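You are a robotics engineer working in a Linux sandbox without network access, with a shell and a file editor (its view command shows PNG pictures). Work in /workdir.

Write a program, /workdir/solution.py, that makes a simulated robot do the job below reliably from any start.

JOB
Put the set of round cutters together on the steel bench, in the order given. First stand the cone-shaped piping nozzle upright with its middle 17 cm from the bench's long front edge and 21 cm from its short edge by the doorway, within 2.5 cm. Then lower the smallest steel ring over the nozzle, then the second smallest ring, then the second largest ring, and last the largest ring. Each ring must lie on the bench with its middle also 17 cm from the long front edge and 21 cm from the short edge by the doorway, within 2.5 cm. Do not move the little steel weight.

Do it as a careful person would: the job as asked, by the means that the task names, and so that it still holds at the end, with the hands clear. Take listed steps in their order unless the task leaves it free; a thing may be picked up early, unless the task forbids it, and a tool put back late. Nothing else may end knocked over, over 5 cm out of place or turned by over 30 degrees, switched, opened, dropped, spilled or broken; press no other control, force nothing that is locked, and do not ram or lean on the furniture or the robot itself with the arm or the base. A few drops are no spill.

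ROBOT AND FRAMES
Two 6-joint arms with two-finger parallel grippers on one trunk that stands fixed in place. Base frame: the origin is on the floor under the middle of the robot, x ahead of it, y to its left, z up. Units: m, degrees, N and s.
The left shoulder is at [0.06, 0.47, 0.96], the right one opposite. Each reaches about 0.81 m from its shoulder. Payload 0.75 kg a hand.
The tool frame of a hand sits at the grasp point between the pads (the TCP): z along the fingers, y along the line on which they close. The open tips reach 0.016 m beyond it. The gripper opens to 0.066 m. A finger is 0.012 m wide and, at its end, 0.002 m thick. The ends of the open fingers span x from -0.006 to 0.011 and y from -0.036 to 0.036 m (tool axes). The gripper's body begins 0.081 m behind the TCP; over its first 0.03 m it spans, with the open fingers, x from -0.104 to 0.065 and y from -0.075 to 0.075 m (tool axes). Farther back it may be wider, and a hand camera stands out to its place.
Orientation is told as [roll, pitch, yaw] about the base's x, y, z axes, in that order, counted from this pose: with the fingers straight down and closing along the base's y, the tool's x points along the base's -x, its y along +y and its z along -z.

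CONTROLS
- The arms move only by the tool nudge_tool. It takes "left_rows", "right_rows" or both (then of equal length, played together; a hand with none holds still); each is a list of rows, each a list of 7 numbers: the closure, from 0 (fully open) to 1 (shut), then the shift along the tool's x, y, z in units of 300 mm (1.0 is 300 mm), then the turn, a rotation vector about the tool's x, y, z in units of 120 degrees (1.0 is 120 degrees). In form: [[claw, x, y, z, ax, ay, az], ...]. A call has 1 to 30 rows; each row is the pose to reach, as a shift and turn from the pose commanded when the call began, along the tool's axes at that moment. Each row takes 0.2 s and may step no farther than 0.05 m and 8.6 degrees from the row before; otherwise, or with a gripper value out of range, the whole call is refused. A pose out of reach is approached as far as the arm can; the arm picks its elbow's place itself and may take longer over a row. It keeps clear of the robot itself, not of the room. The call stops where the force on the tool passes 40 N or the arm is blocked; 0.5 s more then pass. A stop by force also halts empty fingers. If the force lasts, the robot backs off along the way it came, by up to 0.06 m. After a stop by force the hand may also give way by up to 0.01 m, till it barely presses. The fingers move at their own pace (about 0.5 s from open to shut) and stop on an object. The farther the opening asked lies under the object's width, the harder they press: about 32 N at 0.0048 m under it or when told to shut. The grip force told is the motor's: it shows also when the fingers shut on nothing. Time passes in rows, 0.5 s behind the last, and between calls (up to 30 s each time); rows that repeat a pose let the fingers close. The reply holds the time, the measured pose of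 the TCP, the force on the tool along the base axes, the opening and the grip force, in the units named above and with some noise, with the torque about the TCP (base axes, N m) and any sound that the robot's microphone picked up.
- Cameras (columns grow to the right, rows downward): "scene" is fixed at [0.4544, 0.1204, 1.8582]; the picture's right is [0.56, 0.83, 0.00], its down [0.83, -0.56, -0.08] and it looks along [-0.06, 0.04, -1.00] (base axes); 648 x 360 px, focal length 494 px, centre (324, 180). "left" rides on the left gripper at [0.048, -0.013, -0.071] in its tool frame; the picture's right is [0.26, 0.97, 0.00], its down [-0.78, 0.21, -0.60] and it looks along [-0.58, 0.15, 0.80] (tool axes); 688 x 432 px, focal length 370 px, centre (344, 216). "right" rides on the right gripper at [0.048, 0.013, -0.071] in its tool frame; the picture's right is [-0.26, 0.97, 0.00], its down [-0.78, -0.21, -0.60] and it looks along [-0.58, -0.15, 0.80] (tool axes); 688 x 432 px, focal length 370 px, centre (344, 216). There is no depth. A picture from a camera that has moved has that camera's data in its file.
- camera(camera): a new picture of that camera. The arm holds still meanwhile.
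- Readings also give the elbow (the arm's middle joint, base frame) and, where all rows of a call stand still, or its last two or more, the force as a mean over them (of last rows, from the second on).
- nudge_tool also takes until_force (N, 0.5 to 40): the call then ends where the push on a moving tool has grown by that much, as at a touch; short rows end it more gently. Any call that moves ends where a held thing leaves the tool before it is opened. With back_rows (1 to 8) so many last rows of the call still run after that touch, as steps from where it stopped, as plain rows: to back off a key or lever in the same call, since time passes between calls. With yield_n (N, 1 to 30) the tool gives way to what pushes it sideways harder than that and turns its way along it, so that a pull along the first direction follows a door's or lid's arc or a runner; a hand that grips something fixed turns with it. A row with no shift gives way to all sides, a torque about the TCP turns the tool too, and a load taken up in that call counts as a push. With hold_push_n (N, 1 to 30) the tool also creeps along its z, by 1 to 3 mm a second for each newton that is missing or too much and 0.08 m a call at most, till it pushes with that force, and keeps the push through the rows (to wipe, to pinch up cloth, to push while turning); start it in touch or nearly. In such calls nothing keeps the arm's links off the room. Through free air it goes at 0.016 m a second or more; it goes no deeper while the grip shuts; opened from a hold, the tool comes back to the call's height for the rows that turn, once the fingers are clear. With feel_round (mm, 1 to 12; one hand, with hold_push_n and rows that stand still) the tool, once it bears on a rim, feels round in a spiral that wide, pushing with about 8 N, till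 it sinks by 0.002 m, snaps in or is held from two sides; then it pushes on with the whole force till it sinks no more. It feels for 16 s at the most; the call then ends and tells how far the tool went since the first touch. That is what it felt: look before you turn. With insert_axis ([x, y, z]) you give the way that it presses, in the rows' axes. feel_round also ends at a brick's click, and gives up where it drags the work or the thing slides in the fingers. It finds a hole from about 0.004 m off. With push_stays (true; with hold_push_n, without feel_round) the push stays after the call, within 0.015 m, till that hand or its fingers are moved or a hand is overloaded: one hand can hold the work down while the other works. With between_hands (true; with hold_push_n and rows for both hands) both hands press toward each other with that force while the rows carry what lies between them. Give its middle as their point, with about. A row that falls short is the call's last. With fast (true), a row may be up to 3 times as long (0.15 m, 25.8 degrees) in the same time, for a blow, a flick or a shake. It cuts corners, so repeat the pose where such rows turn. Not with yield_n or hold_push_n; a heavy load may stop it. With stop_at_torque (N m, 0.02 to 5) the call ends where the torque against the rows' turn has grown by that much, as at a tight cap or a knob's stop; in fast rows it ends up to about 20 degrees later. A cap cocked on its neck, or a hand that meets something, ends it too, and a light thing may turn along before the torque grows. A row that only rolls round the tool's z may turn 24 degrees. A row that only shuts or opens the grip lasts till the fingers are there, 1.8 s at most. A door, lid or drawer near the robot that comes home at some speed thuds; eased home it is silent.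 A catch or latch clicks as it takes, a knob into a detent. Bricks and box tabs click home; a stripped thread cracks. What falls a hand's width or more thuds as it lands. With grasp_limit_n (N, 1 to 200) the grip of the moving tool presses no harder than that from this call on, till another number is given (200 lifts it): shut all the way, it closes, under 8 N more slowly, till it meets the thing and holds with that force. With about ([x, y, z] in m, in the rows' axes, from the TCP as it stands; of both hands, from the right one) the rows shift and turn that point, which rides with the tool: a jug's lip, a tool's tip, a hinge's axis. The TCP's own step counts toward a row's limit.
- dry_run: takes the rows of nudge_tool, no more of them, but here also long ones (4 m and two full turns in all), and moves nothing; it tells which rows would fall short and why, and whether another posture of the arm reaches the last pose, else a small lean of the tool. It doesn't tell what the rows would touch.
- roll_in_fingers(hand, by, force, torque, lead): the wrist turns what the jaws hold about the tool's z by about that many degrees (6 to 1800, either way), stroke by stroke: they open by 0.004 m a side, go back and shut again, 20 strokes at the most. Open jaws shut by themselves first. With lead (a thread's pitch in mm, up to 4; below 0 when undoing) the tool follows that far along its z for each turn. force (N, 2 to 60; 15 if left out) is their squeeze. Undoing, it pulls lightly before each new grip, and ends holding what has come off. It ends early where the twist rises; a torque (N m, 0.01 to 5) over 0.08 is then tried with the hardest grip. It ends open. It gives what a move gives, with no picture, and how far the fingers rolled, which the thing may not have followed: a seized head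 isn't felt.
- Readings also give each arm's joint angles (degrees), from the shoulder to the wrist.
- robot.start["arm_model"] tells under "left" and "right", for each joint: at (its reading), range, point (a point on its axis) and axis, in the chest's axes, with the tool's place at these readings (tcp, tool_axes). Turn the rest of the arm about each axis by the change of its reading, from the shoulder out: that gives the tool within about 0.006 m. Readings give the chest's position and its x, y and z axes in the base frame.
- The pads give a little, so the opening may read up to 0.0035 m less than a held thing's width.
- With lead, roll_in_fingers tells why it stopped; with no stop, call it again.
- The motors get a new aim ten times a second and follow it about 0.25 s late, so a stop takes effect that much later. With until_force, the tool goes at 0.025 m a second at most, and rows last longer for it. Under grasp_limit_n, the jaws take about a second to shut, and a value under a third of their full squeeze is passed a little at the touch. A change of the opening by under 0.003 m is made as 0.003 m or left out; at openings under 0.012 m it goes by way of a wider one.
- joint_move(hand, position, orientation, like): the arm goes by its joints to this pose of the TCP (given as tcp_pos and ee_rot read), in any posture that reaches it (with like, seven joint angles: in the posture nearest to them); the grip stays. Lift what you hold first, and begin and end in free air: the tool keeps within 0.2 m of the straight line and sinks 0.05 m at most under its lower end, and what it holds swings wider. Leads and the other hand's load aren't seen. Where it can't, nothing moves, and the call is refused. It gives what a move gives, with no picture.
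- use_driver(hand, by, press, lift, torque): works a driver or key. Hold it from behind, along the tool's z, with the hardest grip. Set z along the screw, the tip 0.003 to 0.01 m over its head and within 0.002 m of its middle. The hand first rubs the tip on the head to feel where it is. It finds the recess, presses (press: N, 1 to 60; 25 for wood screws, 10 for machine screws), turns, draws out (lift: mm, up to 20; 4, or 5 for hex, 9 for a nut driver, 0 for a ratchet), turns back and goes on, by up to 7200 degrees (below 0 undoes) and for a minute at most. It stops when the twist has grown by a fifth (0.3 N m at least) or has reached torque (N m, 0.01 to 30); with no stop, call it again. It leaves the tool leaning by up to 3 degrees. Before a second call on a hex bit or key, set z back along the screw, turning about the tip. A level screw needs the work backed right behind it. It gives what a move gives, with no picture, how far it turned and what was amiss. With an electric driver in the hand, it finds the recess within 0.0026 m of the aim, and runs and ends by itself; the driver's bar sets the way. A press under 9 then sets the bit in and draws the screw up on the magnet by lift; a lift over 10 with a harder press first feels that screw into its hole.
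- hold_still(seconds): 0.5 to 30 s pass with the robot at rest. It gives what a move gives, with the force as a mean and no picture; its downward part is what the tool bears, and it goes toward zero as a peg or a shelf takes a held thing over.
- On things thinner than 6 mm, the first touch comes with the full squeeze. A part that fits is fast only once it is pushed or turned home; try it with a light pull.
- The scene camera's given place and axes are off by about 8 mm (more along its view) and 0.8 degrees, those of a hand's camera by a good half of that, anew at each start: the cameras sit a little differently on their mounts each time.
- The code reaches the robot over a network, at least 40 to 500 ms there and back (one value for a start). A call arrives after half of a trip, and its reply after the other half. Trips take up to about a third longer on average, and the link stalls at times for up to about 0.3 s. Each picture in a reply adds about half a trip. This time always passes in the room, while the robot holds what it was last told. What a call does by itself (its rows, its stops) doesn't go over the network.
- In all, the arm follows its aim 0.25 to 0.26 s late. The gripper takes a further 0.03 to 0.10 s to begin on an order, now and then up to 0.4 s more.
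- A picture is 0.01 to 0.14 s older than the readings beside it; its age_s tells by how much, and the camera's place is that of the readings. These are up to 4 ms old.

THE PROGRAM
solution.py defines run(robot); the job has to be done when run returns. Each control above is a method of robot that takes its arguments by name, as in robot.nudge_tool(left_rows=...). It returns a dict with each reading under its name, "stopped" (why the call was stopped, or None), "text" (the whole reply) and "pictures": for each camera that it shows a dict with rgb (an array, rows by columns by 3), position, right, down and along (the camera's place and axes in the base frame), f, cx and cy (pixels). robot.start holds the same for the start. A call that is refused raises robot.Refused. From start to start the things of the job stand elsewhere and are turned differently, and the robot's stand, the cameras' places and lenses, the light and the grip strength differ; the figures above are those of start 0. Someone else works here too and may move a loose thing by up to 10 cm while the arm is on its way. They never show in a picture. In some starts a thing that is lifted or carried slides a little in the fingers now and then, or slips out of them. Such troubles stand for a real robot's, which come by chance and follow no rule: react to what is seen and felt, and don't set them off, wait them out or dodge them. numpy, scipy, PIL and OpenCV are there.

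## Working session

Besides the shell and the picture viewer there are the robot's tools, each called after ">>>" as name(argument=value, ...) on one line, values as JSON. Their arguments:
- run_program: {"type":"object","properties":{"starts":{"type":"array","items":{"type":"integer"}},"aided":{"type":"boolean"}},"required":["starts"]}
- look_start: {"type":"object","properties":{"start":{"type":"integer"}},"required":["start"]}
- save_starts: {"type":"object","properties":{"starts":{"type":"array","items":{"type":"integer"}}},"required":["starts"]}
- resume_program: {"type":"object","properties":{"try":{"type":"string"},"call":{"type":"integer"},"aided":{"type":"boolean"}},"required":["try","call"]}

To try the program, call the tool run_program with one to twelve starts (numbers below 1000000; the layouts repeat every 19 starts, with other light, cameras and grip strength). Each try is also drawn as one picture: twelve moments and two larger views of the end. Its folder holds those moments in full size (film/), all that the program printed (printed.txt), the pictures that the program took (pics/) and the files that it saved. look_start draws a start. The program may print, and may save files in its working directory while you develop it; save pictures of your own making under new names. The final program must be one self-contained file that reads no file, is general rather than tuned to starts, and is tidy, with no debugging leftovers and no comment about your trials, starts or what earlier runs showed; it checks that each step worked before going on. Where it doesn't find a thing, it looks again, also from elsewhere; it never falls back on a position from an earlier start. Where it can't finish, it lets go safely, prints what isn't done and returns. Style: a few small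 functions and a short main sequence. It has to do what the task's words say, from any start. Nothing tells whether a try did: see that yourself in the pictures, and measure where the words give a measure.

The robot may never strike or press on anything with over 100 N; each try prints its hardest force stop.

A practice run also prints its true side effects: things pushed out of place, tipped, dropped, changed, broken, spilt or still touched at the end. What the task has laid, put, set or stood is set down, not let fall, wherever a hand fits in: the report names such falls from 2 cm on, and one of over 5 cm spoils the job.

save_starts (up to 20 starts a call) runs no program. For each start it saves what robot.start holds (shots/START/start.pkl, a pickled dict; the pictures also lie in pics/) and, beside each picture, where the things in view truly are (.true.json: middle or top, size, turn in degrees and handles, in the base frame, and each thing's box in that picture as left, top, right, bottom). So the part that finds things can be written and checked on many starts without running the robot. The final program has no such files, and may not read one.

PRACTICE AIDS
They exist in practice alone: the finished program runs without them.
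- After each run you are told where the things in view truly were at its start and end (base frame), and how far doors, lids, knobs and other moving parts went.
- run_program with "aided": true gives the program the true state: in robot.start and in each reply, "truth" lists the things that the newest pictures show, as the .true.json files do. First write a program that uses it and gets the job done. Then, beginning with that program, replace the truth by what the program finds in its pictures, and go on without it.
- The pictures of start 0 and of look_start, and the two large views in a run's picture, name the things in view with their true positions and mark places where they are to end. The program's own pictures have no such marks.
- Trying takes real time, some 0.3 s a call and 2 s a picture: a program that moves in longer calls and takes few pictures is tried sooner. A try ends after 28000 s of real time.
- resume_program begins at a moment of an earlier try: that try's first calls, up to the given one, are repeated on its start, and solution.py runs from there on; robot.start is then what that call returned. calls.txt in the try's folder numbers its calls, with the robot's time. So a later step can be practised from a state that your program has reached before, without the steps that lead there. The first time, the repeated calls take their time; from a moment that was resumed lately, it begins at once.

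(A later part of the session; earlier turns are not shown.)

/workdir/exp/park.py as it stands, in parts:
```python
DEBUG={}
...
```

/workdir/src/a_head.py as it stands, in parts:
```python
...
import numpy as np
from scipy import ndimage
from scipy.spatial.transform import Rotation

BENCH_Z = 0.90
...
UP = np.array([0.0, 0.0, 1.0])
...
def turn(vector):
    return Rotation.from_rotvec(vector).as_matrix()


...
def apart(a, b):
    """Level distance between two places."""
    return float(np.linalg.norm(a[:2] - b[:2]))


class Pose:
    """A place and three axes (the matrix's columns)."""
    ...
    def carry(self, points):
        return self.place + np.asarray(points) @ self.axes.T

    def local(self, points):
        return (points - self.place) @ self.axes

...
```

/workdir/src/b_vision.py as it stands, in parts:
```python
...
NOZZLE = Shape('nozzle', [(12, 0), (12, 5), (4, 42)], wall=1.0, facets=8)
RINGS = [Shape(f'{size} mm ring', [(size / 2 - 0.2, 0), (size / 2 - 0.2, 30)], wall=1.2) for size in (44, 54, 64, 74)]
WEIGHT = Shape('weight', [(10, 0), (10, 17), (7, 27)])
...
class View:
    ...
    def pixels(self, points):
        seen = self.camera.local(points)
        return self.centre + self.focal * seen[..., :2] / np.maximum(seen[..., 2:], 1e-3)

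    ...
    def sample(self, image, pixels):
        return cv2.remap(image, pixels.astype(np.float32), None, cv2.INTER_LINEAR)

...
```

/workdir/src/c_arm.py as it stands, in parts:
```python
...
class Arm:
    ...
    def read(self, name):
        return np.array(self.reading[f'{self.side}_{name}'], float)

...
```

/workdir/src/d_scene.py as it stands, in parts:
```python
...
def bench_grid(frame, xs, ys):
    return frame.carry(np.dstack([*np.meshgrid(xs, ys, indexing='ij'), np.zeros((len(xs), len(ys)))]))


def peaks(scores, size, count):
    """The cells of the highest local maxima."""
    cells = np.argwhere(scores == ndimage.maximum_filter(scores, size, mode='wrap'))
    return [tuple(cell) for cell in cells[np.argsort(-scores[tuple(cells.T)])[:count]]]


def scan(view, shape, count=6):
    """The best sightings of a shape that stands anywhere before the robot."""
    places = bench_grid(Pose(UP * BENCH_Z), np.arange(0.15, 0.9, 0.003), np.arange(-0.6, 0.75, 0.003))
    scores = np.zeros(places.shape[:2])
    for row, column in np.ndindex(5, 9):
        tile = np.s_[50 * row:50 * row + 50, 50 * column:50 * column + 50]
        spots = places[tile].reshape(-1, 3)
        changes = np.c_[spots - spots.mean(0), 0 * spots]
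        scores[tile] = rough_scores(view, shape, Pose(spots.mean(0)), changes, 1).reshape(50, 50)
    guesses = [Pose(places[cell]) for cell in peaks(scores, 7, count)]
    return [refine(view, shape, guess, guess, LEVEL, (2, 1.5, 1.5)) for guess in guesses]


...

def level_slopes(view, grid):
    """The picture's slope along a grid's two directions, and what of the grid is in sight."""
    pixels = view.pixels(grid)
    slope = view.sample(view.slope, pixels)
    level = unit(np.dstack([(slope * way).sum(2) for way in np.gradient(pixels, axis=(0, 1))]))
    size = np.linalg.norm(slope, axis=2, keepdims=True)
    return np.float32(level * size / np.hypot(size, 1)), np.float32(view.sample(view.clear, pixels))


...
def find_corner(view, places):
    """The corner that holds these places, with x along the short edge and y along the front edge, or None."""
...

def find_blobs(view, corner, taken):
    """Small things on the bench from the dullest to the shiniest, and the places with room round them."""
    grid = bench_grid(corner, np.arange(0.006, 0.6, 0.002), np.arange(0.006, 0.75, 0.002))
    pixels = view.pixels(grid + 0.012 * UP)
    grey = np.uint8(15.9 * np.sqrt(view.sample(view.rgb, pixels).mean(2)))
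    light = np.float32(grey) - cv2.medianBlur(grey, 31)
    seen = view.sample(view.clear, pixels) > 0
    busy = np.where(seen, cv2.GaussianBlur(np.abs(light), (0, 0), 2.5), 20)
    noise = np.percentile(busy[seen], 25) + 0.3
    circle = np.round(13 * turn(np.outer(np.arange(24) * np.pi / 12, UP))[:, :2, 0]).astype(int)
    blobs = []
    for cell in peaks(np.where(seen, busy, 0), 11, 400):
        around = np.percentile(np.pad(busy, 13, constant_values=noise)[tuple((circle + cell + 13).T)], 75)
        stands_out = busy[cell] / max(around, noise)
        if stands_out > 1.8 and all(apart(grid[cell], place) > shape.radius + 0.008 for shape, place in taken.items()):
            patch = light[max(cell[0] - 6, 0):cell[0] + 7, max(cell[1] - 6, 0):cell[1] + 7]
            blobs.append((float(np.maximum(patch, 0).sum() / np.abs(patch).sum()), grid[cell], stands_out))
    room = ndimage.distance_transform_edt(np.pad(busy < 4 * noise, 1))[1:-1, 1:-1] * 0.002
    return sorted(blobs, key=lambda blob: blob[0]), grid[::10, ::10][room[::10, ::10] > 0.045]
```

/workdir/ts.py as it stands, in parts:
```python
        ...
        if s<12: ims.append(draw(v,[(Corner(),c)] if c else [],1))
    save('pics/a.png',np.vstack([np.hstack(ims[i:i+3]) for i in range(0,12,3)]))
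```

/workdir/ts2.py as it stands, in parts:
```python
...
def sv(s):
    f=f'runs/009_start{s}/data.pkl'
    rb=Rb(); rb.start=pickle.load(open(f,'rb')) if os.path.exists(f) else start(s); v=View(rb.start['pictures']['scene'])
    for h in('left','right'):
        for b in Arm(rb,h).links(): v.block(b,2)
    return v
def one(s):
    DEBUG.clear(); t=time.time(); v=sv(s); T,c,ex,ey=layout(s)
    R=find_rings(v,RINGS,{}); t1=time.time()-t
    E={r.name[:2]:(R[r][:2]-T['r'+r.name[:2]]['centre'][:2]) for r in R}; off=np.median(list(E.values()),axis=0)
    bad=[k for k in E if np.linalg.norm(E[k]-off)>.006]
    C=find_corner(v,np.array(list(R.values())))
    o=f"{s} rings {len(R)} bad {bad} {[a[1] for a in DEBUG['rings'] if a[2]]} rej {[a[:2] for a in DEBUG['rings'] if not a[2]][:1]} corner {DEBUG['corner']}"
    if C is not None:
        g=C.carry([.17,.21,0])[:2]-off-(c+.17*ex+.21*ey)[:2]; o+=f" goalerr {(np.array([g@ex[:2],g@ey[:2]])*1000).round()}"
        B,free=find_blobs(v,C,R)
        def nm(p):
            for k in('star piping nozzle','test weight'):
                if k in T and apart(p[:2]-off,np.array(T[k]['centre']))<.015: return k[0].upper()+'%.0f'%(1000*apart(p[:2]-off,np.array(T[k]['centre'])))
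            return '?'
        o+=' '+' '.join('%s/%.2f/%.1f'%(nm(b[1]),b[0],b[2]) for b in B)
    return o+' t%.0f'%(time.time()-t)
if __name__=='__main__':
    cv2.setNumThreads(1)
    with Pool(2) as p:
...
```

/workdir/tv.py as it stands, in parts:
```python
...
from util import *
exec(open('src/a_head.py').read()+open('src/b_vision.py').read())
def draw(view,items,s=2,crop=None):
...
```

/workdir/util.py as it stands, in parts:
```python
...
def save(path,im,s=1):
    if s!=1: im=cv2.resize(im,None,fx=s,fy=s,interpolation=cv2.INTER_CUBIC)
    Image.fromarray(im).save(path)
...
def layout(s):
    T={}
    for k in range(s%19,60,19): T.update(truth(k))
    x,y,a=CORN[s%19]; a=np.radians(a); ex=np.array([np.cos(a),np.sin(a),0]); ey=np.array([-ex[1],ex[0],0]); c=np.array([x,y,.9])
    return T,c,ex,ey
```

```bash
cd /workdir && cat > m2.py <<'E'
from ts2 import *
ims=[]
for s in range(0,60,2):
    v=sv(s); T,c,ex,ey=layout(s); m=np.mean([T[k]['centre'] for k in('r54','r64','r74')],0); m[2]=.93
    st=np.arange(-.12,.12,.001); px=v.pixels(bench_grid(Pose(m,np.array([ex,ey,UP]).T),st,st))
    im=cv2.remap(v.rgb,px.astype(np.float32),None,cv2.INTER_CUBIC); cv2.putText(im,str(s),(2,12),0,.4,(255,0,0)); ims.append(im)
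save('pics/a.png',np.vstack([np.hstack(ims[i:i+6]) for i in range(0,24,6)]))
E
python3 m2.py
```

```text
(no output)
```

View /workdir/pics/a.png

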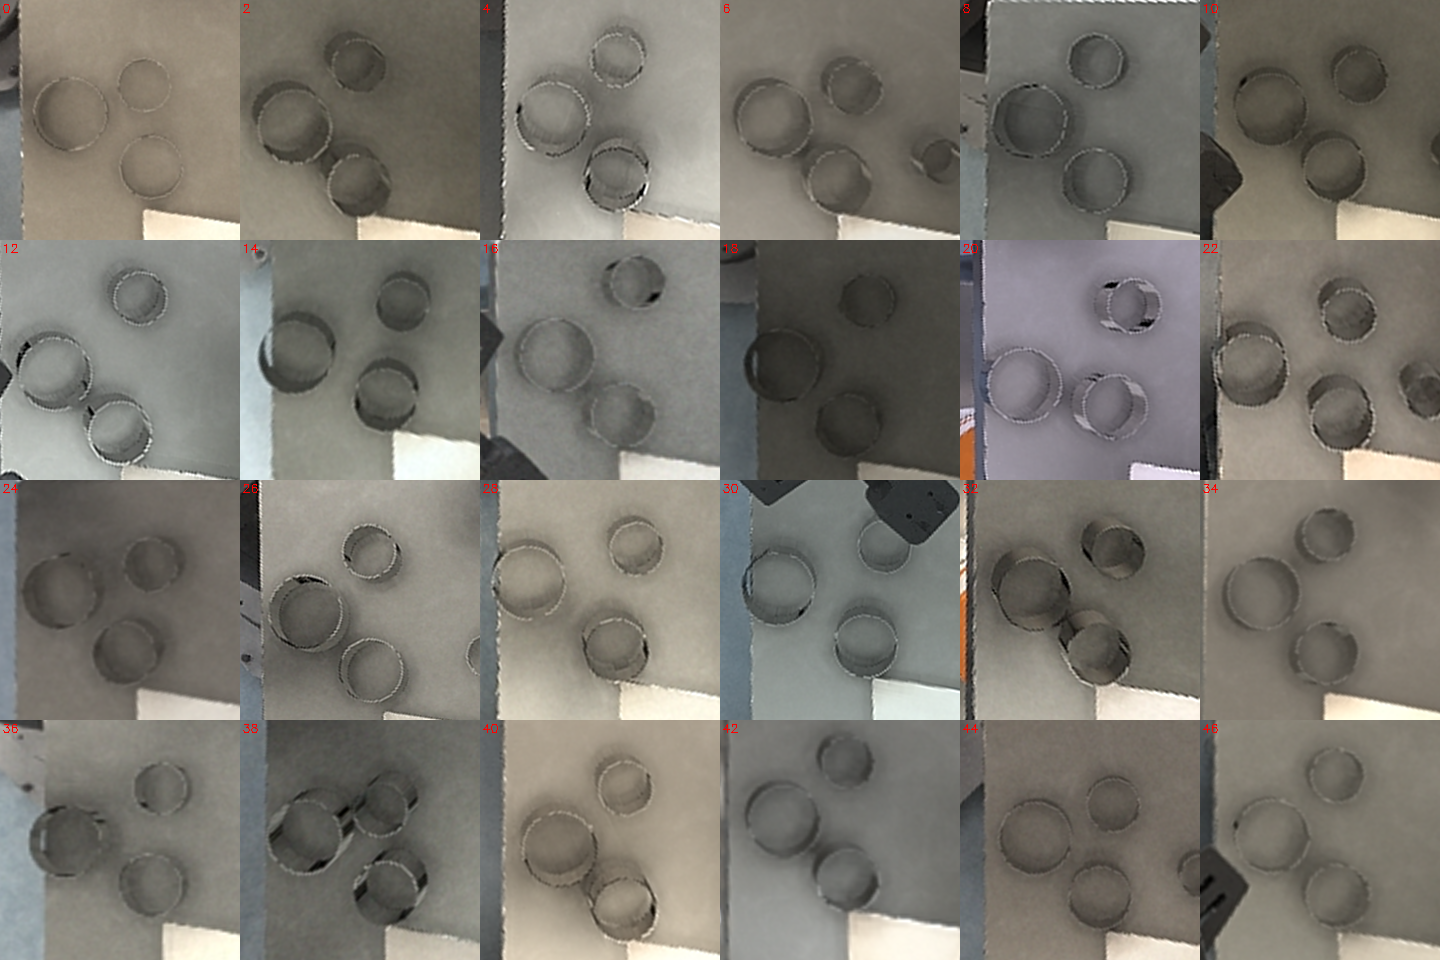

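```bash
cd /workdir && cat > tr.py <<'E'
from ts2 import *
CELL=.0015
def rim_scores(view, P):
    grid = bench_grid(Pose(UP * (BENCH_Z + 0.03)), np.arange(0.12, 0.9, CELL), np.arange(-0.6, 0.75, CELL))
    pixels = view.pixels(grid).astype(np.float32)
    grey = cv2.remap(np.log(np.float32(view.rgb).mean(2) + 8), pixels, None, cv2.INTER_CUBIC)
    seen = view.sample(view.clear, pixels) > 0
    xx, xy, yy = (ndimage.gaussian_filter(grey, P['s'], order) for order in ((2, 0), (1, 1), (0, 2)))
    noise = P['n'] * np.percentile(np.hypot(xx + yy, xy)[seen], 50)
    glare = cv2.GaussianBlur(np.abs(cv2.GaussianBlur(grey, (0, 0), 2) - cv2.GaussianBlur(grey, (0, 0), 7)), (0, 0), 4)
    weight = seen / (np.sqrt(xx ** 2 + 2 * xy ** 2 + yy ** 2) + noise) / (1 + (glare / P['g']) ** 2)
    out = {}
    for ring in RINGS:
        x, y = np.mgrid[-30:31, -30:31]
        band = np.exp(-(np.hypot(x, y) - (ring.radius - ring.wall / 2) / CELL) ** 2 / P['b']); band /= band.sum()
        angle = 2 * np.arctan2(y, x)
        sc = sum(cv2.filter2D(part * weight, -1, -band * f) for part, f in ((xx - yy, np.cos(angle)), (2 * xy, np.sin(angle)), (xx + yy, P['l'])))
        dark = cv2.GaussianBlur(grey, (0, 0), 24) - cv2.GaussianBlur(grey, (0, 0), 10)
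        out[ring] = sc + P['d'] * np.clip(dark, -.05, .03)
    return grid, out
def one(a):
    s,P=a; v=sv(s); T,c,ex,ey=layout(s); grid,out=rim_scores(v,P); res=[]
    tp={r:np.array(T['r'+r.name[:2]]['centre']) for r in RINGS}
    near={r:np.linalg.norm(grid[...,:2]-tp[r][:2],axis=2)<.035 for r in RINGS}; anyn=np.any(list(near.values()),0)
    for r in RINGS:
        if v.sample(v.clear,v.pixels(tp[r]+[[.03*np.cos(a),.03*np.sin(a),0] for a in range(7)])[None]).mean()<.8: continue
        res.append((s,int(r.name[:2]),out[r][near[r]].max(),max(out[q][near[r]].max() for q in RINGS if q is not r),out[r][~anyn].max()))
    return res
if __name__=='__main__':
    cv2.setNumThreads(1); base=dict(s=1.0,n=3,g=.06,b=1.,l=0.5,d=0)
    for ch in eval(sys.argv[1]):
        P=dict(base,**ch)
        with Pool(2) as p: R=np.array(sum(p.map(one,[(s,P) for s in range(60)]),[]))
        m1=R[:,2]-R[:,3]; m2=R[:,2]-R[:,4]
        print(ch,'true',np.percentile(R[:,2],[0,5,50]).round(2),'vs size',np.percentile(m1/R[:,2],[0,5,50]).round(2),'vs else',np.percentile(m2/R[:,2],[0,5,50]).round(2),R[np.minimum(m1,m2)<0][:6,:2].astype(int).tolist(),flush=True)
E
export OMP_NUM_THREADS=1 OPENBLAS_NUM_THREADS=1; python3 tr.py "[{},dict(l=0),dict(l=1),dict(d=2),dict(g=.1),dict(n=1.5),dict(s=1.4),dict(s=.8)]" 2>&1 | cut -c1-250 | tail
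```

```text
{} true [0.11 0.15 0.29] vs size [-1.07 -0.25  0.26] vs else [-0.67 -0.42  0.3 ] [[1, 44], [1, 74], [2, 44], [2, 64], [4, 44], [4, 64]]
{'l': 0} true [0.07 0.1  0.2 ] vs size [-0.94 -0.25  0.27] vs else [-0.66 -0.3   0.34] [[1, 44], [1, 74], [2, 44], [2, 64], [4, 44], [4, 64]]
{'l': 1} true [0.15 0.19 0.38] vs size [-1.12 -0.29  0.24] vs else [-0.74 -0.45  0.27] [[1, 44], [1, 74], [2, 44], [2, 64], [4, 44], [4, 64]]
{'d': 2} true [0.1  0.19 0.34] vs size [-0.74 -0.25  0.19] vs else [-0.87 -0.29  0.3 ] [[1, 74], [2, 44], [2, 64], [3, 74], [4, 44], [4, 64]]
{'g': 0.1} true [0.17 0.22 0.39] vs size [-0.95 -0.23  0.28] vs else [-0.59 -0.12  0.4 ] [[1, 44], [2, 44], [3, 54], [5, 44], [6, 44], [7, 44]]
{'n': 1.5} true [0.14 0.19 0.33] vs size [-0.73 -0.28  0.18] vs else [-1.03 -0.59  0.13] [[1, 44], [1, 74], [2, 44], [2, 64], [3, 54], [3, 64]]
{'s': 1.4} true [0.13 0.17 0.31] vs size [-1.12 -0.38  0.13] vs else [-0.67 -0.36  0.21] [[1, 44], [1, 74], [2, 44], [2, 64], [3, 54], [4, 44]]
{'s': 0.8} true [0.1  0.14 0.27] vs size [-0.78 -0.31  0.27] vs else [-0.82 -0.45  0.26] [[1, 44], [1, 74], [2, 44], [2, 64], [4, 64], [5, 44]]
```

```bash
cd /workdir && cat > tr.py <<'E'
from ts2 import *
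from scipy.optimize import linear_sum_assignment
CELL=.002
def marks(grey, P, noise=None):
    """edge strength with doubled direction"""
    fine = cv2.GaussianBlur(grey, (0, 0), P['s'])
    gx, gy = np.gradient(fine); xx, xy = np.gradient(gx); yy = np.gradient(gy)[1]
    t = (gx + 1j * gy) ** 2 * P['gr'] + (xx - yy + 2j * xy) * (xx + yy) * P['ri']
    return t, -(xx + yy)
def scan2(view, P):
    xs, ys = np.arange(0.10, 0.95, CELL), np.arange(-0.65, 0.8, CELL)
    grid = bench_grid(Pose(UP * (BENCH_Z + 0.015)), xs, ys)
    pixels = view.pixels(grid).astype(np.float32)
    grey = cv2.remap(np.log(np.float32(view.rgb).mean(2) + 8), pixels, None, cv2.INTER_CUBIC)
    seen = view.sample(view.clear, pixels) > 0
    t, lap = marks(grey, P); n = P['n'] * np.percentile(abs(t)[seen], 30)
    t = t / (abs(t) + n) * seen
    dark = cv2.GaussianBlur(grey, (0, 0), 1) - (cv2.medianBlur(np.uint8(grey * 45), 61) + .5) / 45
    F = np.float32(np.dstack([t.real, t.imag, P['e'] * abs(t), P['l'] * np.tanh(lap / np.sqrt(n)) * seen, P['d'] * np.tanh(dark / P['ds']) * seen]))
    eye = view.camera.place; out = {}
    for ring in RINGS:
        h = int(ring.radius / CELL) + P['h']; z = np.dstack(np.mgrid[-h:h + 1, -h:h + 1]) @ [1, 1j]; r = (ring.radius - .0006) / CELL
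        sc = np.zeros(grey.shape)
        for i in range(25, len(xs) - 50, 50):
            for j in range(25, len(ys) - 50, 50):
                if not seen[i:i + 50, j:j + 50].any(): continue
                sl = ((grid[i + 25, j + 25] - eye)[:2] @ [1, 1j]) / (eye[2] - .915) * .015 / CELL
                top, foot = z - sl, z + sl
                a, b = (np.exp(-(abs(c) - r) ** 2 / P['w']) for c in (top, foot))
                hull = np.min([abs(z - sl * k) for k in np.linspace(-1, 1, 7)], 0) - r
                wall = (hull < 0) & (np.maximum(abs(top), abs(foot)) > r)
                tt = a * (top / (abs(top) + 1e-6)) ** 2 + P['b'] * b * (foot / (abs(foot) + 1e-6)) ** 2
                ridge = (1 - 2 * (abs(top) - r) ** 2 / 1.5) * np.exp(-(abs(top) - r) ** 2 / 1.5)
                K = np.float32(np.dstack([tt.real, tt.imag, P['e'] * np.maximum(abs(tt), .4 * wall), P['l'] * ridge, -P['d'] * (.5 * wall + .5 / (1 + np.exp(hull)))]))
                M = np.float32(hull < P['m'])
                f = F[i - h:i + 50 + h, j - h:j + 50 + h] if min(i, j) >= h else None
                if f is None or f.shape[0] < 2 * h + 50 or f.shape[1] < 2 * h + 50: continue
                num = sum(cv2.matchTemplate(f[..., c], K[..., c] * M, cv2.TM_CCORR) for c in range(5))
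                den = cv2.matchTemplate((f ** 2).sum(2), M, cv2.TM_CCORR)
                sc[i:i + 50, j:j + 50] = num / np.sqrt((den + 5) * ((K ** 2).sum(2) * M).sum())
        out[ring] = sc
    return grid, out
def one(a):
    s,P=a; v=sv(s); T,c,ex,ey=layout(s); grid,out=scan2(v,P); res=[]
    tp={r:np.array(T['r'+r.name[:2]]['centre']) for r in RINGS}
    near={r:np.linalg.norm(grid[...,:2]-tp[r][:2],axis=2)<.035 for r in RINGS}; anyn=np.any(list(near.values()),0)
    for r in RINGS:
        if v.sample(v.clear,v.pixels(tp[r]+[[.03*np.cos(a),.03*np.sin(a),0] for a in range(7)])[None]).mean()<.8: continue
        res.append((s,int(r.name[:2]),out[r][near[r]].max(),max(out[q][near[r]].max() for q in RINGS if q is not r),out[r][~anyn].max()))
    return res
if __name__=='__main__':
    cv2.setNumThreads(1); base=dict(s=.6,n=10,gr=1,ri=1,e=.5,l=.5,d=.5,ds=.1,h=12,w=3,b=.5,m=5); base.update(eval(sys.argv[2]) if len(sys.argv)>2 else {})
    for ch in eval(sys.argv[1]):
        P=dict(base,**ch)
        with Pool(2) as p: R=np.array(sum(p.map(one,[(s,P) for s in range(60)]),[]))
        m1=R[:,2]-R[:,3]; m2=R[:,2]-R[:,4]
        print(ch,'true',np.percentile(R[:,2],[0,5,50]).round(2),'vs size',np.percentile(m1/R[:,2],[0,5,50]).round(2),'vs else',np.percentile(m2/R[:,2],[0,5,50]).round(2),'else max',R[:,4].max().round(2),R[np.minimum(m1,m2)<0][:6,:2].astype(int).tolist(),flush=True)
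E
export OMP_NUM_THREADS=1 OPENBLAS_NUM_THREADS=1; time python3 tr.py "[{},dict(l=0),dict(l=1),dict(d=0),dict(d=1),dict(e=0),dict(n=30),dict(ri=3),dict(b=.8)]" 2>&1 | cut -c1-250 | tail
```

```text
{} true [0.12 0.49 0.6 ] vs size [-2.47  0.02  0.12] vs else [-2.26  0.11  0.28] else max 0.52 [[9, 44], [9, 74], [18, 54], [28, 74], [30, 44], [33, 54]]
{'l': 0} true [0.13 0.53 0.65] vs size [-2.41  0.03  0.11] vs else [-2.37  0.09  0.27] else max 0.57 [[9, 44], [9, 74], [13, 54], [18, 54], [28, 74], [30, 44]]
{'l': 1} true [0.1  0.41 0.51] vs size [-2.7   0.01  0.13] vs else [-2.14  0.11  0.32] else max 0.44 [[4, 44], [9, 44], [9, 74], [18, 54], [18, 64], [28, 74]]
{'d': 0} true [0.09 0.46 0.56] vs size [-4.94  0.03  0.15] vs else [-3.62  0.07  0.25] else max 0.5 [[9, 44], [9, 74], [12, 74], [18, 54], [28, 74], [30, 44]]
{'d': 1} true [0.18 0.5  0.66] vs size [-1.75 -0.02  0.06] vs else [-2.   -0.16  0.13] else max 0.67 [[1, 44], [1, 54], [1, 74], [3, 54], [3, 74], [4, 44]]
{'e': 0} true [0.06 0.43 0.56] vs size [-5.29  0.    0.11] vs else [-5.38  0.07  0.29] else max 0.5 [[4, 44], [9, 44], [9, 74], [18, 54], [18, 64], [23, 54]]
{'n': 30} true [0.12 0.5  0.63] vs size [-2.08  0.05  0.15] vs else [-2.16  0.12  0.31] else max 0.53 [[9, 44], [9, 74], [28, 74], [33, 54], [47, 74], [58, 44]]
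{'ri': 3} true [0.11 0.49 0.61] vs size [-2.51  0.03  0.12] vs else [-2.41  0.12  0.3 ] else max 0.52 [[9, 44], [9, 74], [18, 54], [28, 74], [30, 44], [33, 54]]
{'b': 0.8} true [0.11 0.49 0.6 ] vs size [-2.74  0.03  0.13] vs else [-2.15  0.13  0.3 ] else max 0.53 [[9, 44], [9, 74], [18, 54], [28, 74], [30, 44], [33, 54]]
real	7m17.776s
user	13m24.823s
sys	0m8.279s
```

```bash
cd /workdir && python3 - <<'E'
s=open('src/d_scene.py').read()
a=s.index('def scan(view'); b=s.index('def level_slopes')
s=s[:a]+'''def level_grey(view, grid):
    """The picture's log brightness on a grid, its difference from the surroundings, and what is in sight."""
    pixels = view.pixels(grid).astype(np.float32)
    grey = cv2.remap(np.log(np.float32(view.rgb).mean(2) + 8), pixels, None, cv2.INTER_CUBIC, borderMode=cv2.BORDER_REPLICATE)
    return grey, grey - (cv2.medianBlur(np.uint8(45 * grey), 61) + 0.5) / 45, view.sample(view.clear, pixels) > 0


def ring_pattern(ring, lean):
    """How a ring shows from above when its rim leans off its middle: edge directions, edges, bright rim, shade."""
    cells, radius = np.dstack(np.mgrid[-32:33, -32:33]) @ [1, 1j], (ring.radius - ring.wall / 2) / CELL
    rim, foot = cells - lean + 1e-6, cells + lean + 1e-6
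    outside = np.min([abs(cells - lean * share) for share in np.linspace(-1, 1, 7)], axis=0) - radius
    wall = (outside < 0) & (np.maximum(abs(rim), abs(foot)) > radius)
    edges = sum(weight * np.exp(-(abs(loop) - radius) ** 2 / 3) * (loop / abs(loop)) ** 2
                for loop, weight in ((rim, 1), (foot, 0.6)))
    off_rim = (abs(rim) - radius) ** 2 / 1.5
    layers = [edges.real, edges.imag, np.maximum(abs(edges), 0.4 * wall) / 2, (0.5 - off_rim) * np.exp(-off_rim),
              -0.2 * (wall + 1 / (1 + np.exp(outside)))]
    return np.float32(np.dstack(layers) * (outside < 5)[..., None]), np.float32(outside < 5)


def ring_scores(view, rings):
    """A grid before the robot, and for each ring how much each place on it looks like that ring."""
    grid = bench_grid(Pose([0.086, -0.664, BENCH_Z]), np.arange(464) * CELL, np.arange(764) * CELL)
    grey, light, seen = level_grey(view, grid + 0.015 * UP)
    by_x, by_y = np.gradient(cv2.GaussianBlur(grey, (0, 0), 0.6))
    (xx, xy), yy = np.gradient(by_x), np.gradient(by_y, axis=1)
    edges = (by_x + 1j * by_y) ** 2 + (xx - yy + 2j * xy) * (xx + yy)
    noise = 30 * np.percentile(abs(edges)[seen], 30) + 1e-6
    edges /= abs(edges) + noise
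    layers = [edges.real, edges.imag, abs(edges) / 2, -np.tanh((xx + yy) / np.sqrt(noise)) / 2,
              0.4 * np.tanh(10 * cv2.GaussianBlur(light, (0, 0), 1))]
    layers, scores = np.float32(np.dstack(layers) * seen[..., None]), np.zeros((len(rings), 400, 700))
    for row, column in 50 * np.argwhere(seen[32:-32, 32:-32].reshape(8, 50, 14, 50).any((1, 3))):
        ray, tile = grid[row + 57, column + 57] - view.camera.place, layers[row:row + 114, column:column + 114]
        for ring, score in zip(rings, scores):
            pattern, window = ring_pattern(ring, -ray[:2] @ [1, 1j] / ray[2] * ring.height / 2 / CELL)
            match = sum(cv2.matchTemplate(tile[..., k], pattern[..., k], cv2.TM_CCORR) for k in range(5))
            power = cv2.matchTemplate((tile ** 2).sum(2), window, cv2.TM_CCORR)
            score[row:row + 50, column:column + 50] = match / np.sqrt((power + 5) * (pattern ** 2).sum())
    return grid[32:-32, 32:-32], scores


def find_rings(view, rings, taken):
    """The places of those rings that are seen clear of the things taken."""
    grid, scores = ring_scores(view, rings)
    for shape, place in taken.items():
        scores[:, np.linalg.norm(grid - place, axis=2) < shape.radius + 0.015] = 0
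    spots = [np.s_[max(row - 7, 0):row + 8, max(column - 7, 0):column + 8] for row, column in peaks(scores.max(0), 35, 8)]
    table = np.array([[score[spot].max() for spot in spots] for score in scores])
    DEBUG['rings'] = table
    return {rings[k]: grid[spots[at]][peaks(scores[k][spots[at]], 1, 1)[0]]
            for k, at in zip(*linear_sum_assignment(table, maximize=True)) if table[k, at] > 0.38}


'''+s[b:]
a=s.index('def find_blobs')
s=s[:a]+'''def find_blobs(view, corner, taken):
    """Small lone things on the bench, the dullest first, and the places that have room round them."""
    grid = bench_grid(corner, np.arange(0.006, 0.6, CELL), np.arange(0.006, 0.75, CELL))
    grey, _, seen = level_grey(view, grid + 0.012 * UP)
    light = cv2.GaussianBlur(grey, (0, 0), 0.7) - cv2.GaussianBlur(grey, (0, 0), 3)
    busy = np.sqrt(cv2.GaussianBlur(np.where(seen, light, 0.03) ** 2, (0, 0), 2.5))
    noise = np.percentile(busy[seen], 25) + 0.001
    circle = np.round(14 * turn(np.outer(np.arange(24) * np.pi / 12, UP))[:, :2, 0]).astype(int)
    padded, blobs = np.pad(busy, 14, constant_values=noise), []
    for cell in peaks(busy * seen, 13, 400):
        around = np.percentile(padded[tuple((circle + cell + 14).T)], 70)
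        lone = all(apart(grid[cell], place) > shape.radius + 0.008 for shape, place in taken.items())
        if lone and around < 3 * noise and busy[cell] > 2 * max(around, noise):
            patch = np.s_[max(cell[0] - 9, 0):cell[0] + 10, max(cell[1] - 9, 0):cell[1] + 10]
            weights = np.maximum(busy[patch] - busy[cell] / 2, 0)
            shine = np.percentile(light[patch], 99) / busy[cell] + 3 * np.average(grey[patch] - np.median(grey[patch]), weights=weights)
            blobs.append((shine, np.tensordot(weights, grid[patch]) / weights.sum(), busy[cell] / max(around, noise), around / noise))
    room = ndimage.distance_transform_edt(np.pad(busy < 3 * noise, 1))[1:-1, 1:-1] * CELL
    return sorted(blobs, key=lambda blob: blob[0]), grid[::10, ::10][room[::10, ::10] > 0.045]
'''
open('src/d_scene.py','w').write(s)
s=open('src/a_head.py').read()
s=s.replace('from scipy import ndimage\n','from scipy import ndimage\nfrom scipy.optimize import linear_sum_assignment\n').replace('UP = np','CELL = 0.002\nUP = np',1)
open('src/a_head.py','w').write(s)
s=open('ts2.py').read()
s=s.replace("""o=f"{s} rings {len(R)} bad {bad} {[a[1] for a in DEBUG['rings'] if a[2]]} rej {[a[:2] for a in DEBUG['rings'] if not a[2]][:1]} corner {DEBUG['corner']}\"""","""o=f"{s} {len(R)}{bad or ''} {np.sort(DEBUG['rings'].max(0))[[4,3]].round(2)} c{DEBUG['corner'][:2]}\"""")
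s=s.replace("' '.join('%s/%.2f/%.1f'%(nm(b[1]),b[0],b[2]) for b in B)","' '.join('%s/%.1f/%.1f'%(nm(b[1]),b[0],b[2]) for b in B[:4])+' n%d'%len(B)").replace("goalerr ","g").replace("+' t%.0f'%(time.time()-t)","")
open('ts2.py','w').write(s)
E
export OMP_NUM_THREADS=1 OPENBLAS_NUM_THREADS=1; time python3 ts2.py 2>&1 | cut -c1-130
```

```text
0 4 [0.55 0.45] c[1.86, 0.96] g[4. 1.] S3/0.2/13.4 ?/1.7/2.1 ?/1.7/2.3 ?/1.7/2.1 n6
1 4 [0.54 0.4 ] c[1.67, 1.55] g[5. 2.] ?/0.8/2.0 ?/1.6/5.3 ?/2.0/2.6 ?/12.0/2.7 n4
2 4 [0.59 0.44] c[1.91, 1.35] g[ 3. -0.] ?/-1.6/22.0 ?/-0.3/5.2 S8/0.0/10.8 ?/0.0/4.9 n11
3 4 [0.55 0.42] c[1.77, 1.37] g[-2.  0.] ?/-1.1/22.2 S4/-0.9/26.0 ?/0.6/2.7 ?/0.8/2.4 n7
4 4 [0.52 0.41] c[1.91, 1.22] g[1. 3.] ?/-0.1/5.6 ?/0.2/4.2 ?/0.5/2.6 S5/0.6/9.7 n14
5 4 [0.63 0.46] c[1.88, 1.14] g[ 4. -0.] ?/-0.4/9.3 ?/-0.2/4.5 ?/-0.1/5.5 ?/0.4/2.2 n15
6 4 [0.59 0.41] c[1.91, 1.4] g[2. 0.] ?/0.3/2.6 ?/0.3/2.5 ?/0.5/5.2 S14/0.6/12.1 n13
7 4 [0.58 0.41] c[1.82, 1.51] g[5. 3.] ?/1.0/2.6 ?/1.3/2.3 ?/1.3/2.4 ?/1.7/2.2 n7
8 4 [0.53 0.38] c[1.8, 1.45] g[3. 0.] S8/-1.1/22.3 ?/0.2/9.7 ?/0.2/11.0 ?/0.6/6.4 n13
9 4['74'] [0.47 0.43] c[1.28, 1.27] g[ 51. -40.] ?/0.4/3.7 ?/0.5/2.9 ?/0.6/3.5 S5/0.8/10.7 n13
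10 4 [0.59 0.44] c[1.48, 1.44] g[ 7. -1.] S12/0.8/17.0 ?/1.7/2.0 ?/2.1/15.0 ?/5.0/2.3 n4
11 4 [0.52 0.44] c[1.82, 1.51] g[4. 2.] S4/-0.5/10.0 T3/1.5/9.5 ?/1.6/2.4 ?/2.4/3.6 n4
12 4 [0.49 0.42] c[1.84, 1.5] g[0. 7.] S9/0.0/23.1 ?/0.7/2.3 ?/1.6/2.1 T3/1.8/17.1 n5
13 4 [0.53 0.38] c[1.91, 1.36] g[1. 1.] ?/0.2/4.3 ?/0.2/4.8 ?/0.3/5.2 ?/0.9/2.8 n14
14 4 [0.65 0.46] c[1.71, 1.27] g[4. 1.] S2/0.2/5.7 ?/0.4/4.3 ?/0.5/3.7 ?/0.7/2.2 n6
15 4 [0.62 0.44] c[1.91, 1.23] g[6. 6.] ?/0.5/3.0 ?/0.7/2.0 T7/0.9/13.0 ?/1.1/3.1 n11
16 4 [0.54 0.46] c[1.75, 0.85] g[-4.  0.] ?/-2.8/35.6 S9/0.2/9.0 T6/0.8/12.5 ?/0.9/8.7 n10
17 4 [0.6  0.43] c[1.82, 1.5] g[ 1. -1.] S8/-2.3/48.0 ?/0.7/2.7 ?/1.0/2.2 T2/1.5/11.1 n7
18 4 [0.56 0.42] c[1.89, 1.49] g[1. 1.] S2/-0.3/8.8 ?/1.8/2.3 T6/2.4/8.5 ?/3.3/6.5 n4
19 4 [0.59 0.47] c[1.84, 1.4] g[ 5. -1.] ?/0.5/3.1 S14/0.7/7.9 ?/1.2/5.1 ?/1.3/2.6 n12
20 4 [0.49 0.43] c[1.87, 1.15] g[ 1. -1.] ?/-1.0/22.1 ?/-0.4/24.9 ?/0.7/3.0 ?/0.7/3.1 n9
21 4 [0.54 0.41] c[1.53, 1.2] g[1. 4.] ?/-0.3/9.0 ?/0.5/5.0 ?/0.5/3.4 ?/1.6/5.2 n8
22 4 [0.59 0.43] c[1.71, 0.84] g[ 1. -3.] ?/-0.4/23.5 ?/0.1/3.7 ?/1.2/3.1 ?/1.7/2.1 n12
23 4['44'] [0.48 0.41] c[1.88, 1.43] g[ 2. -2.] S7/0.3/9.1 ?/0.8/2.3 ?/1.2/3.5 T7/1.4/11.1 n11
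24 4 [0.58 0.42] c[1.9, 1.19] g[3. 0.] S7/0.1/7.4 ?/0.5/3.2 ?/0.6/2.6 ?/2.4/4.0 n7
25 4 [0.5  0.42] c[1.9, 1.31] g[3. 0.] S11/1.0/9.4 ?/1.2/3.3 ?/1.8/2.1 ?/1.9/11.7 n7
26 4 [0.62 0.38] c[1.65, 0.93] g[2. 1.] S6/0.1/16.1 ?/0.1/17.5 ?/0.2/14.7 ?/0.3/13.2 n23
27 4 [0.55 0.41] c[1.9, 1.37] g[3. 1.] S13/-1.5/18.8 ?/0.7/2.7 ?/0.7/2.5 ?/0.9/2.6 n9
28 4 [0.58 0.43] c[1.8, 1.3] g[3. 1.] ?/-0.1/4.9 ?/0.1/4.6 ?/1.2/3.3 ?/1.6/2.7 n6
29 4 [0.48 0.45] c[1.8, 1.45] g[4. 1.] S12/0.0/14.6 ?/1.3/13.4 ?/1.7/2.1 ?/3.1/9.7 n4
30 4 [0.51 0.39] c[1.75, 1.38] g[-2.  1.] S5/-2.1/40.5 T2/1.7/16.2 ?/4.5/3.2 ?/4.6/3.2 n13
31 4 [0.54 0.42] c[1.84, 1.08] g[5. 2.] S4/-0.5/11.8 ?/0.8/3.5 ?/1.2/2.6 ?/1.7/2.2 n12
32 4 [0.55 0.45] c[1.84, 1.32] g[ 3. -0.] ?/0.3/16.0 ?/0.4/2.7 ?/0.4/2.7 ?/0.4/2.7 n20
33 4['44', '54', '64', '74'] [0.42 0.41] c[1.66, 1.65] g[  28. -177.] ?/-1.4/44.6 ?/-1.0/17.1 ?/-0.8/21.9 ?/0.4/4.0 n16
34 4 [0.53 0.43] c[1.74, 1.19] g[7. 1.] ?/-0.3/21.7 ?/0.7/3.3 ?/0.9/2.7 T10/1.4/13.0 n25
35 4 [0.46 0.39] c[1.9, 1.46] g[6. 3.] ?/0.4/4.9 ?/0.6/2.6 ?/0.6/2.1 ?/0.6/2.0 n7
36 4 [0.51 0.41] c[1.85, 1.51] g[5. 4.] S5/-0.1/6.2 ?/0.8/2.3 ?/1.9/2.1 T3/2.0/7.2 n6
37 4 [0.61 0.42] c[1.73, 0.72] g[ 1. -1.] S0/-0.1/6.0 ?/0.9/2.2 ?/0.9/3.6 ?/0.9/3.8 n7
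38 4 [0.54 0.41] c[1.79, 1.41] g[0. 1.] S6/0.0/10.0 ?/0.3/3.7 ?/0.4/3.2 ?/0.5/2.1 n36
39 4 [0.55 0.4 ] c[1.71, 1.06] g[ 1. -1.] S6/-1.6/28.1 ?/0.5/3.2 ?/0.6/5.1 ?/0.7/3.8 n22
40 4 [0.54 0.42] c[1.91, 1.42] g[2. 5.] ?/0.2/4.0 S1/0.2/12.9 ?/0.2/6.0 ?/1.7/2.5 n10
41 4 [0.57 0.39] c[1.89, 1.39] g[3. 1.] S4/-0.1/8.4 ?/0.6/5.0 ?/0.7/4.7 ?/0.7/5.5 n14
42 4 [0.53 0.38] c[1.9, 1.4] g[7. 3.] S9/-0.6/11.7 ?/1.0/2.2 ?/1.2/2.0 ?/1.5/2.2 n12
43 4 [0.68 0.38] c[1.26, 1.24] g[ 36. -37.] S6/0.8/5.1 ?/2.1/3.7 ?/2.2/4.7 ?/2.3/4.3 n8
44 4 [0.65 0.4 ] c[1.84, 1.63] g[4. 2.] ?/-3.8/28.4 S7/-0.3/11.5 ?/0.4/3.0 ?/0.5/2.3 n7
45 4 [0.58 0.42] c[1.79, 1.49] g[7. 5.] S4/0.6/8.4 ?/1.9/2.2 T4/1.9/9.1 ?/3.1/7.4 n6
46 4 [0.57 0.46] c[1.81, 1.27] g[2. 5.] S4/1.4/14.0 ?/1.7/2.0 T2/2.1/9.2 n3
47 4 [0.59 0.45] c[1.85, 1.32] g[ 4. -0.] ?/0.1/3.4 ?/0.1/3.3 ?/1.0/3.1 ?/1.6/2.1 n10
48 4 [0.61 0.44] c[1.82, 1.36] g[11. -1.] ?/0.4/6.0 ?/0.4/8.7 ?/0.8/4.3 ?/1.5/9.6 n11
49 4 [0.59 0.44] c[1.48, 0.97] g[4. 0.] S5/0.0/12.4 ?/0.5/2.4 ?/0.7/2.0 ?/0.7/2.9 n7
50 4 [0.56 0.43] c[1.81, 0.96] g[6. 2.] S4/-0.1/15.9 T10/-0.1/12.8 ?/1.1/2.3 ?/1.3/2.7 n18
51 4 [0.48 0.44] c[1.91, 1.51] g[1. 6.] S6/0.0/10.1 ?/0.7/2.6 ?/0.8/3.4 ?/0.9/3.3 n6
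52 4 [0.55 0.42] c[1.84, 1.39] g[4. 1.] ?/0.2/3.1 ?/0.4/12.1 ?/1.0/9.7 ?/1.1/2.0 n8
53 4 [0.53 0.38] c[1.84, 1.07] g[-4. -3.] ?/-0.0/9.5 S14/0.4/13.1 ?/0.4/6.3 ?/0.4/5.1 n26
54 4 [0.56 0.44] c[1.61, 1.4] g[ 5. -1.] S7/-0.3/9.9 ?/0.5/2.6 ?/0.6/2.5 ?/0.6/2.6 n7
55 4 [0.53 0.39] c[1.82, 1.0] g[1. 2.] ?/-0.2/23.7 T5/0.7/14.1 ?/0.8/2.0 S6/0.8/12.7 n9
56 4 [0.63 0.44] c[1.58, 1.17] g[1. 2.] S5/-0.2/10.5 T5/1.7/12.5 n2
57 4 [0.58 0.42] c[1.91, 0.95] g[1. 3.] ?/0.7/3.8 ?/0.7/3.4 ?/0.8/4.1 ?/0.9/3.4 n26
58 4 [0.45 0.43] c[1.85, 1.36] g[-2.  4.] S7/1.2/7.5 ?/1.2/3.6 ?/1.3/5.2 ?/2.0/3.3 n8
59 4 [0.61 0.41] c[1.64, 1.22] g[4. 2.] S6/0.0/14.4 ?/0.3/3.4 ?/1.5/2.0 ?/1.7/2.1 n6
real	1m48.503s
user	3m24.484s
sys	0m1.297s
```

```bash
cd /workdir && python3 - <<'E'
s=open('src/d_scene.py').read()
a=s.index('def level_grey'); b=s.index('def level_slopes')
s=s[:a]+'''def pattern_of(shape, lean):
    """How a shape shows from above, leaning so many cells per metre of height, as layers and a window."""
    cells = np.dstack(np.mgrid[-32:33, -32:33]) @ [1, 1j] + 1e-6
    slices = [(cells - lean * (level - 0.015), (np.interp(level, shape.levels, shape.radii) - shape.wall / 2) / CELL)
              for level in np.linspace(0, shape.height, 9)]
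    gaps = np.array([abs(offsets) - radius for offsets, radius in slices])
    ways = np.array([(offsets / abs(offsets)) ** 2 for offsets, _ in slices])
    outside, inside = gaps.min(0), 1 / (1 + np.exp(gaps.min(0)))
    if shape in RINGS:
        edges = np.exp(-gaps[-1] ** 2 / 3) * ways[-1] + 0.6 * np.exp(-gaps[0] ** 2 / 3) * ways[0]
        wall, window = (outside < 0) & (gaps.max(0) > 0), outside < 5
        shine, shade = (0.5 - gaps[-1] ** 2 / 1.5) * np.exp(-gaps[-1] ** 2 / 1.5), -0.2 * (wall + inside)
    else:
        edges = 0.6 * np.exp(-outside ** 2 / 3) * np.take_along_axis(ways, gaps.argmin(0)[None], 0)[0]
        wall, window = 2 * inside, outside < 8
        shine, shade = 0 * inside, -0.15 / (1 + np.exp(outside / 2 - 1)) + (0.3 if shape is WEIGHT else -0.1) * inside
    layers = [edges.real, edges.imag, np.maximum(abs(edges), 0.4 * wall) / 2, shine, shade]
    return np.float32(np.dstack(layers) * window[..., None]), np.float32(window)


class Overhead:
    """The scene picture laid flat, as layers: edge directions, edge strength, bright lines and shade."""

    def __init__(self, view):
        self.view, self.grid = view, bench_grid(Pose([0.086, -0.664, BENCH_Z]), np.arange(464) * CELL, np.arange(764) * CELL)
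        pixels = view.pixels(self.grid + 0.015 * UP).astype(np.float32)
        grey = np.log(np.float32(view.rgb).mean(2) + 8)
        grey = cv2.remap(grey, pixels, None, cv2.INTER_CUBIC, borderMode=cv2.BORDER_REPLICATE)
        self.seen = view.sample(view.clear, pixels) > 0
        by_x, by_y = np.gradient(cv2.GaussianBlur(grey, (0, 0), 0.6))
        (xx, xy), yy = np.gradient(by_x), np.gradient(by_y, axis=1)
        edges = (by_x + 1j * by_y) ** 2 + (xx - yy + 2j * xy) * (xx + yy)
        noise = 30 * np.percentile(abs(edges)[self.seen], 30) + 1e-6
        edges /= abs(edges) + noise
        shade = cv2.GaussianBlur(grey, (0, 0), 1) - (cv2.medianBlur(np.uint8(45 * grey), 61) + 0.5) / 45
        layers = [edges.real, edges.imag, abs(edges) / 2, -np.tanh((xx + yy) / np.sqrt(noise)) / 2, 0.4 * np.tanh(10 * shade)]
        self.layers = np.float32(np.dstack(layers) * self.seen[..., None])

    def likeness(self, shape):
        """How much each place looks like the shape standing there."""
        scores = np.zeros(self.seen.shape)
        for row, column in 50 * np.argwhere(self.seen[32:-32, 32:-32].reshape(8, 50, 14, 50).any((1, 3))):
            ray = self.grid[row + 57, column + 57] - self.view.camera.place
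            pattern, window = pattern_of(shape, -ray[:2] @ [1, 1j] / ray[2] / CELL)
            tile = self.layers[row:row + 114, column:column + 114]
            match = sum(cv2.matchTemplate(tile[..., k], pattern[..., k], cv2.TM_CCORR) for k in range(5))
            power = cv2.matchTemplate((tile ** 2).sum(2), window, cv2.TM_CCORR)
            scores[row + 32:row + 82, column + 32:column + 82] = match / np.sqrt((power + 3) * (pattern ** 2).sum())
        return scores

    def clear_of(self, things, margin):
        return np.all([self.seen] + [np.linalg.norm(self.grid - place, axis=2) > shape.radius + margin
                                     for shape, place in things], axis=0)

    def pick_out(self, shapes, allowed, least):
        """The places of those of the shapes that are seen where allowed, each on a spot of its own."""
        scores = np.array([self.likeness(shape) * allowed for shape in shapes])
        spacing = int(2 * min(shape.radius for shape in shapes) / CELL) + 12
        spots = [np.s_[row - 6:row + 7, column - 6:column + 7] for row, column in peaks(scores.max(0), spacing, 6)]
        table = np.array([[score[spot].max(initial=0) for spot in spots] for score in scores])
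        DEBUG['table'] = table; DEBUG['spots'] = [self.grid[spot][6, 6] for spot in spots]
        return {shapes[k]: self.grid[spots[at]][peaks(scores[k][spots[at]], 1, 1)[0]]
                for k, at in zip(*linear_sum_assignment(table, maximize=True)) if table[k, at] > least}


'''+s[b:s.index('def find_blobs')]
open('src/d_scene.py','w').write(s.rstrip()+'\n')
s=open('ts2.py').read()
a=s.index('def one'); b=s.index("if __name__")
s=s[:a]+'''def one(s):
    DEBUG.clear(); t=time.time(); v=sv(s); T,c,ex,ey=layout(s); O=Overhead(v)
    R=O.pick_out(RINGS,O.seen,.38)
    E={r.name[:2]:(R[r][:2]-T['r'+r.name[:2]]['centre'][:2]) for r in R}; off=np.median(list(E.values()),axis=0)
    bad=[k for k in E if np.linalg.norm(E[k]-off)>.006]
    C=find_corner(v,np.array(list(R.values())))
    o=f"{s} {len(R)}{bad or ''}"
    if C is not None:
        g=C.carry([.17,.21,0])[:2]-off-(c+.17*ex+.21*ey)[:2]
        if np.linalg.norm(g)>.008 or DEBUG['corner'][0]<1.5: o+=f" c{DEBUG['corner'][:2]} g{(np.array([g@ex[:2],g@ey[:2]])*1000).round()}"
        B=O.pick_out([NOZZLE,WEIGHT],O.clear_of(R.items(),.008)&(C.local(O.grid)[...,:2]>.008).all(2),.3)
        def nm(p):
            for k in('star piping nozzle','test weight'):
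                if k in T and apart(p[:2]-off,np.array(T[k]['centre']))<.015: return k[0].upper()+'%.0f'%(1000*apart(p[:2]-off,np.array(T[k]['centre'])))
            return '?'
        o+=' => '+' '.join(nm(p) for p in B.values())+'  '+' '.join('%s/%.0f/%.0f'%(nm(p),*(100*DEBUG['table'][:,i])) for i,p in enumerate(DEBUG['spots'][:3]))
    return o
'''+s[b:]
open('ts2.py','w').write(s)
E
export OMP_NUM_THREADS=1 OPENBLAS_NUM_THREADS=1; time python3 ts2.py 2>&1 | cut -c1-130
```

```text
0 4 => S4 T3  S4/64/49 T5/54/48 ?/21/36
1 4 => ? T3  T3/45/48 ?/43/33 ?/42/33
2 4 => S3 T4  S3/56/42 T4/37/44 ?/43/35
3 4 => ? S4  ?/65/51 S6/64/51 ?/62/49
4 4 => S3 T5  S3/60/44 T5/46/51 ?/43/40
5 4 => S4 ?  S4/57/39 ?/32/39 ?/38/27
6 4 => S3 ?  S3/57/44 ?/45/47 ?/43/39
7 4 => S5 T7  S5/57/41 T7/54/55 ?/43/42
8 4 => S3 T2  S3/65/49 ?/52/45 T2/52/47
9 4['74'] c[1.28, 1.27] g[ 51. -40.] => S3 ?  S3/61/50 ?/46/43 ?/41/29
10 4 c[1.48, 1.44] g[ 7. -1.] => S6 ?  S6/60/37 ?/52/51 ?/43/40
11 4 => S1 ?  S1/66/53 ?/56/45 ?/55/48
12 4 => S4 T5  S4/55/41 T5/43/46 ?/44/41
13 4 => S2 T1  S2/63/48 T6/43/38 ?/23/35
14 4 => S1 ?  S1/60/41 ?/51/57 ?/43/40
15 4 => S1 T0  S1/70/51 T0/48/40 ?/37/13
16 4 => S4 ?  S4/63/34 ?/49/41 ?/48/44
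17 4 => S3 ?  S3/64/51 ?/50/46 T5/49/38
18 4 => S4 ?  S4/67/52 ?/51/46 ?/34/49
19 4 => S2 T2  S2/52/36 T2/46/49 ?/41/18
20 4 => S2 ?  S2/57/43 ?/43/38 ?/41/40
21 4 => S3 T4  S3/59/43 T4/53/55 ?/20/39
22 4 => S1 T3  S1/53/44 T3/46/46 ?/31/41
23 4['44'] => S5 ?  S5/67/53 ?/38/55 T7/54/48
24 4 => S2 ?  S2/63/49 ?/53/45 ?/52/47
25 4 => S2 ?  S2/48/43 ?/37/44 ?/43/35
26 4 => S5 T5  S5/57/42 T5/57/48 ?/34/8
27 4 => S3 ?  S3/62/46 ?/56/47 ?/53/45
28 4 => S2 ?  S2/49/38 ?/39/44 ?/41/25
29 4 => S4 ?  S4/64/45 ?/47/44 ?/47/41
30 4 => S3 T4  S3/61/47 T3/51/48 ?/46/35
31 4 => S1 ?  S1/58/41 ?/54/46 ?/52/47
32 4 => S1 T2  S1/62/50 T2/47/52 ?/36/40
33 4['44', '54', '64', '74'] c[1.66, 1.65] g[  28. -177.] => ? ?  ?/65/49 ?/48/42 ?/32/43
34 4 => S6 T7  S6/68/48 T7/49/43 ?/43/39
35 4 => S4 ?  S4/59/47 ?/53/49 ?/52/47
36 4 => S1 ?  S1/70/56 ?/52/44 ?/52/48
37 4 => S4 ?  S4/65/46 ?/49/43 ?/46/41
38 4 => S2 T5  S2/69/55 T5/58/47 ?/42/35
39 4 => S3 T6  S3/63/47 T4/54/46 ?/39/20
40 4 => ? T9  ?/47/32 T9/41/45 S4/43/32
41 4 => S2 ?  S2/65/51 ?/54/51 ?/53/45
42 4 c[1.9, 1.4] g[7. 3.] => S5 ?  S5/69/48 ?/47/42 ?/46/42
43 4 c[1.26, 1.24] g[ 36. -37.] => S4 ?  S4/55/42 ?/50/52 ?/37/21
44 4 => S2 ?  S2/65/47 ?/49/46 ?/46/38
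45 4 c[1.79, 1.49] g[7. 5.] => S2 ?  S2/61/46 ?/55/45 ?/54/49
46 4 => S1 ?  S1/64/56 ?/48/45 ?/45/40
47 4 => S2 ?  S2/56/44 ?/43/45 ?/40/38
48 4 c[1.82, 1.36] g[11. -1.] => S8 ?  S8/48/32 ?/40/45 ?/42/35
49 4 c[1.48, 0.97] g[4. 0.] => S2 ?  S2/57/41 ?/46/43 T6/45/40
50 4 => S3 T2  S3/66/51 T1/55/47 ?/40/21
51 4 => S1 T3  S1/67/52 T3/52/45 ?/31/40
52 4 => S1 ?  S1/63/44 ?/36/43 ?/41/34
53 4 => S5 T4  S5/58/41 T6/45/39 ?/35/23
54 4 => S2 ?  S2/63/42 ?/48/45 ?/47/45
55 4 => S1 T3  S1/62/44 T3/51/48 ?/43/41
56 4 => S4 T4  S4/62/48 T5/54/50 ?/48/44
57 4 => S4 T5  S4/61/41 T5/48/43 ?/34/10
58 4 => S5 T8  S5/59/48 T8/46/50 ?/41/28
59 4 => S2 T2  T2/52/56 S2/50/41 ?/41/39
real	2m39.131s
user	5m3.402s
sys	0m1.904s
```

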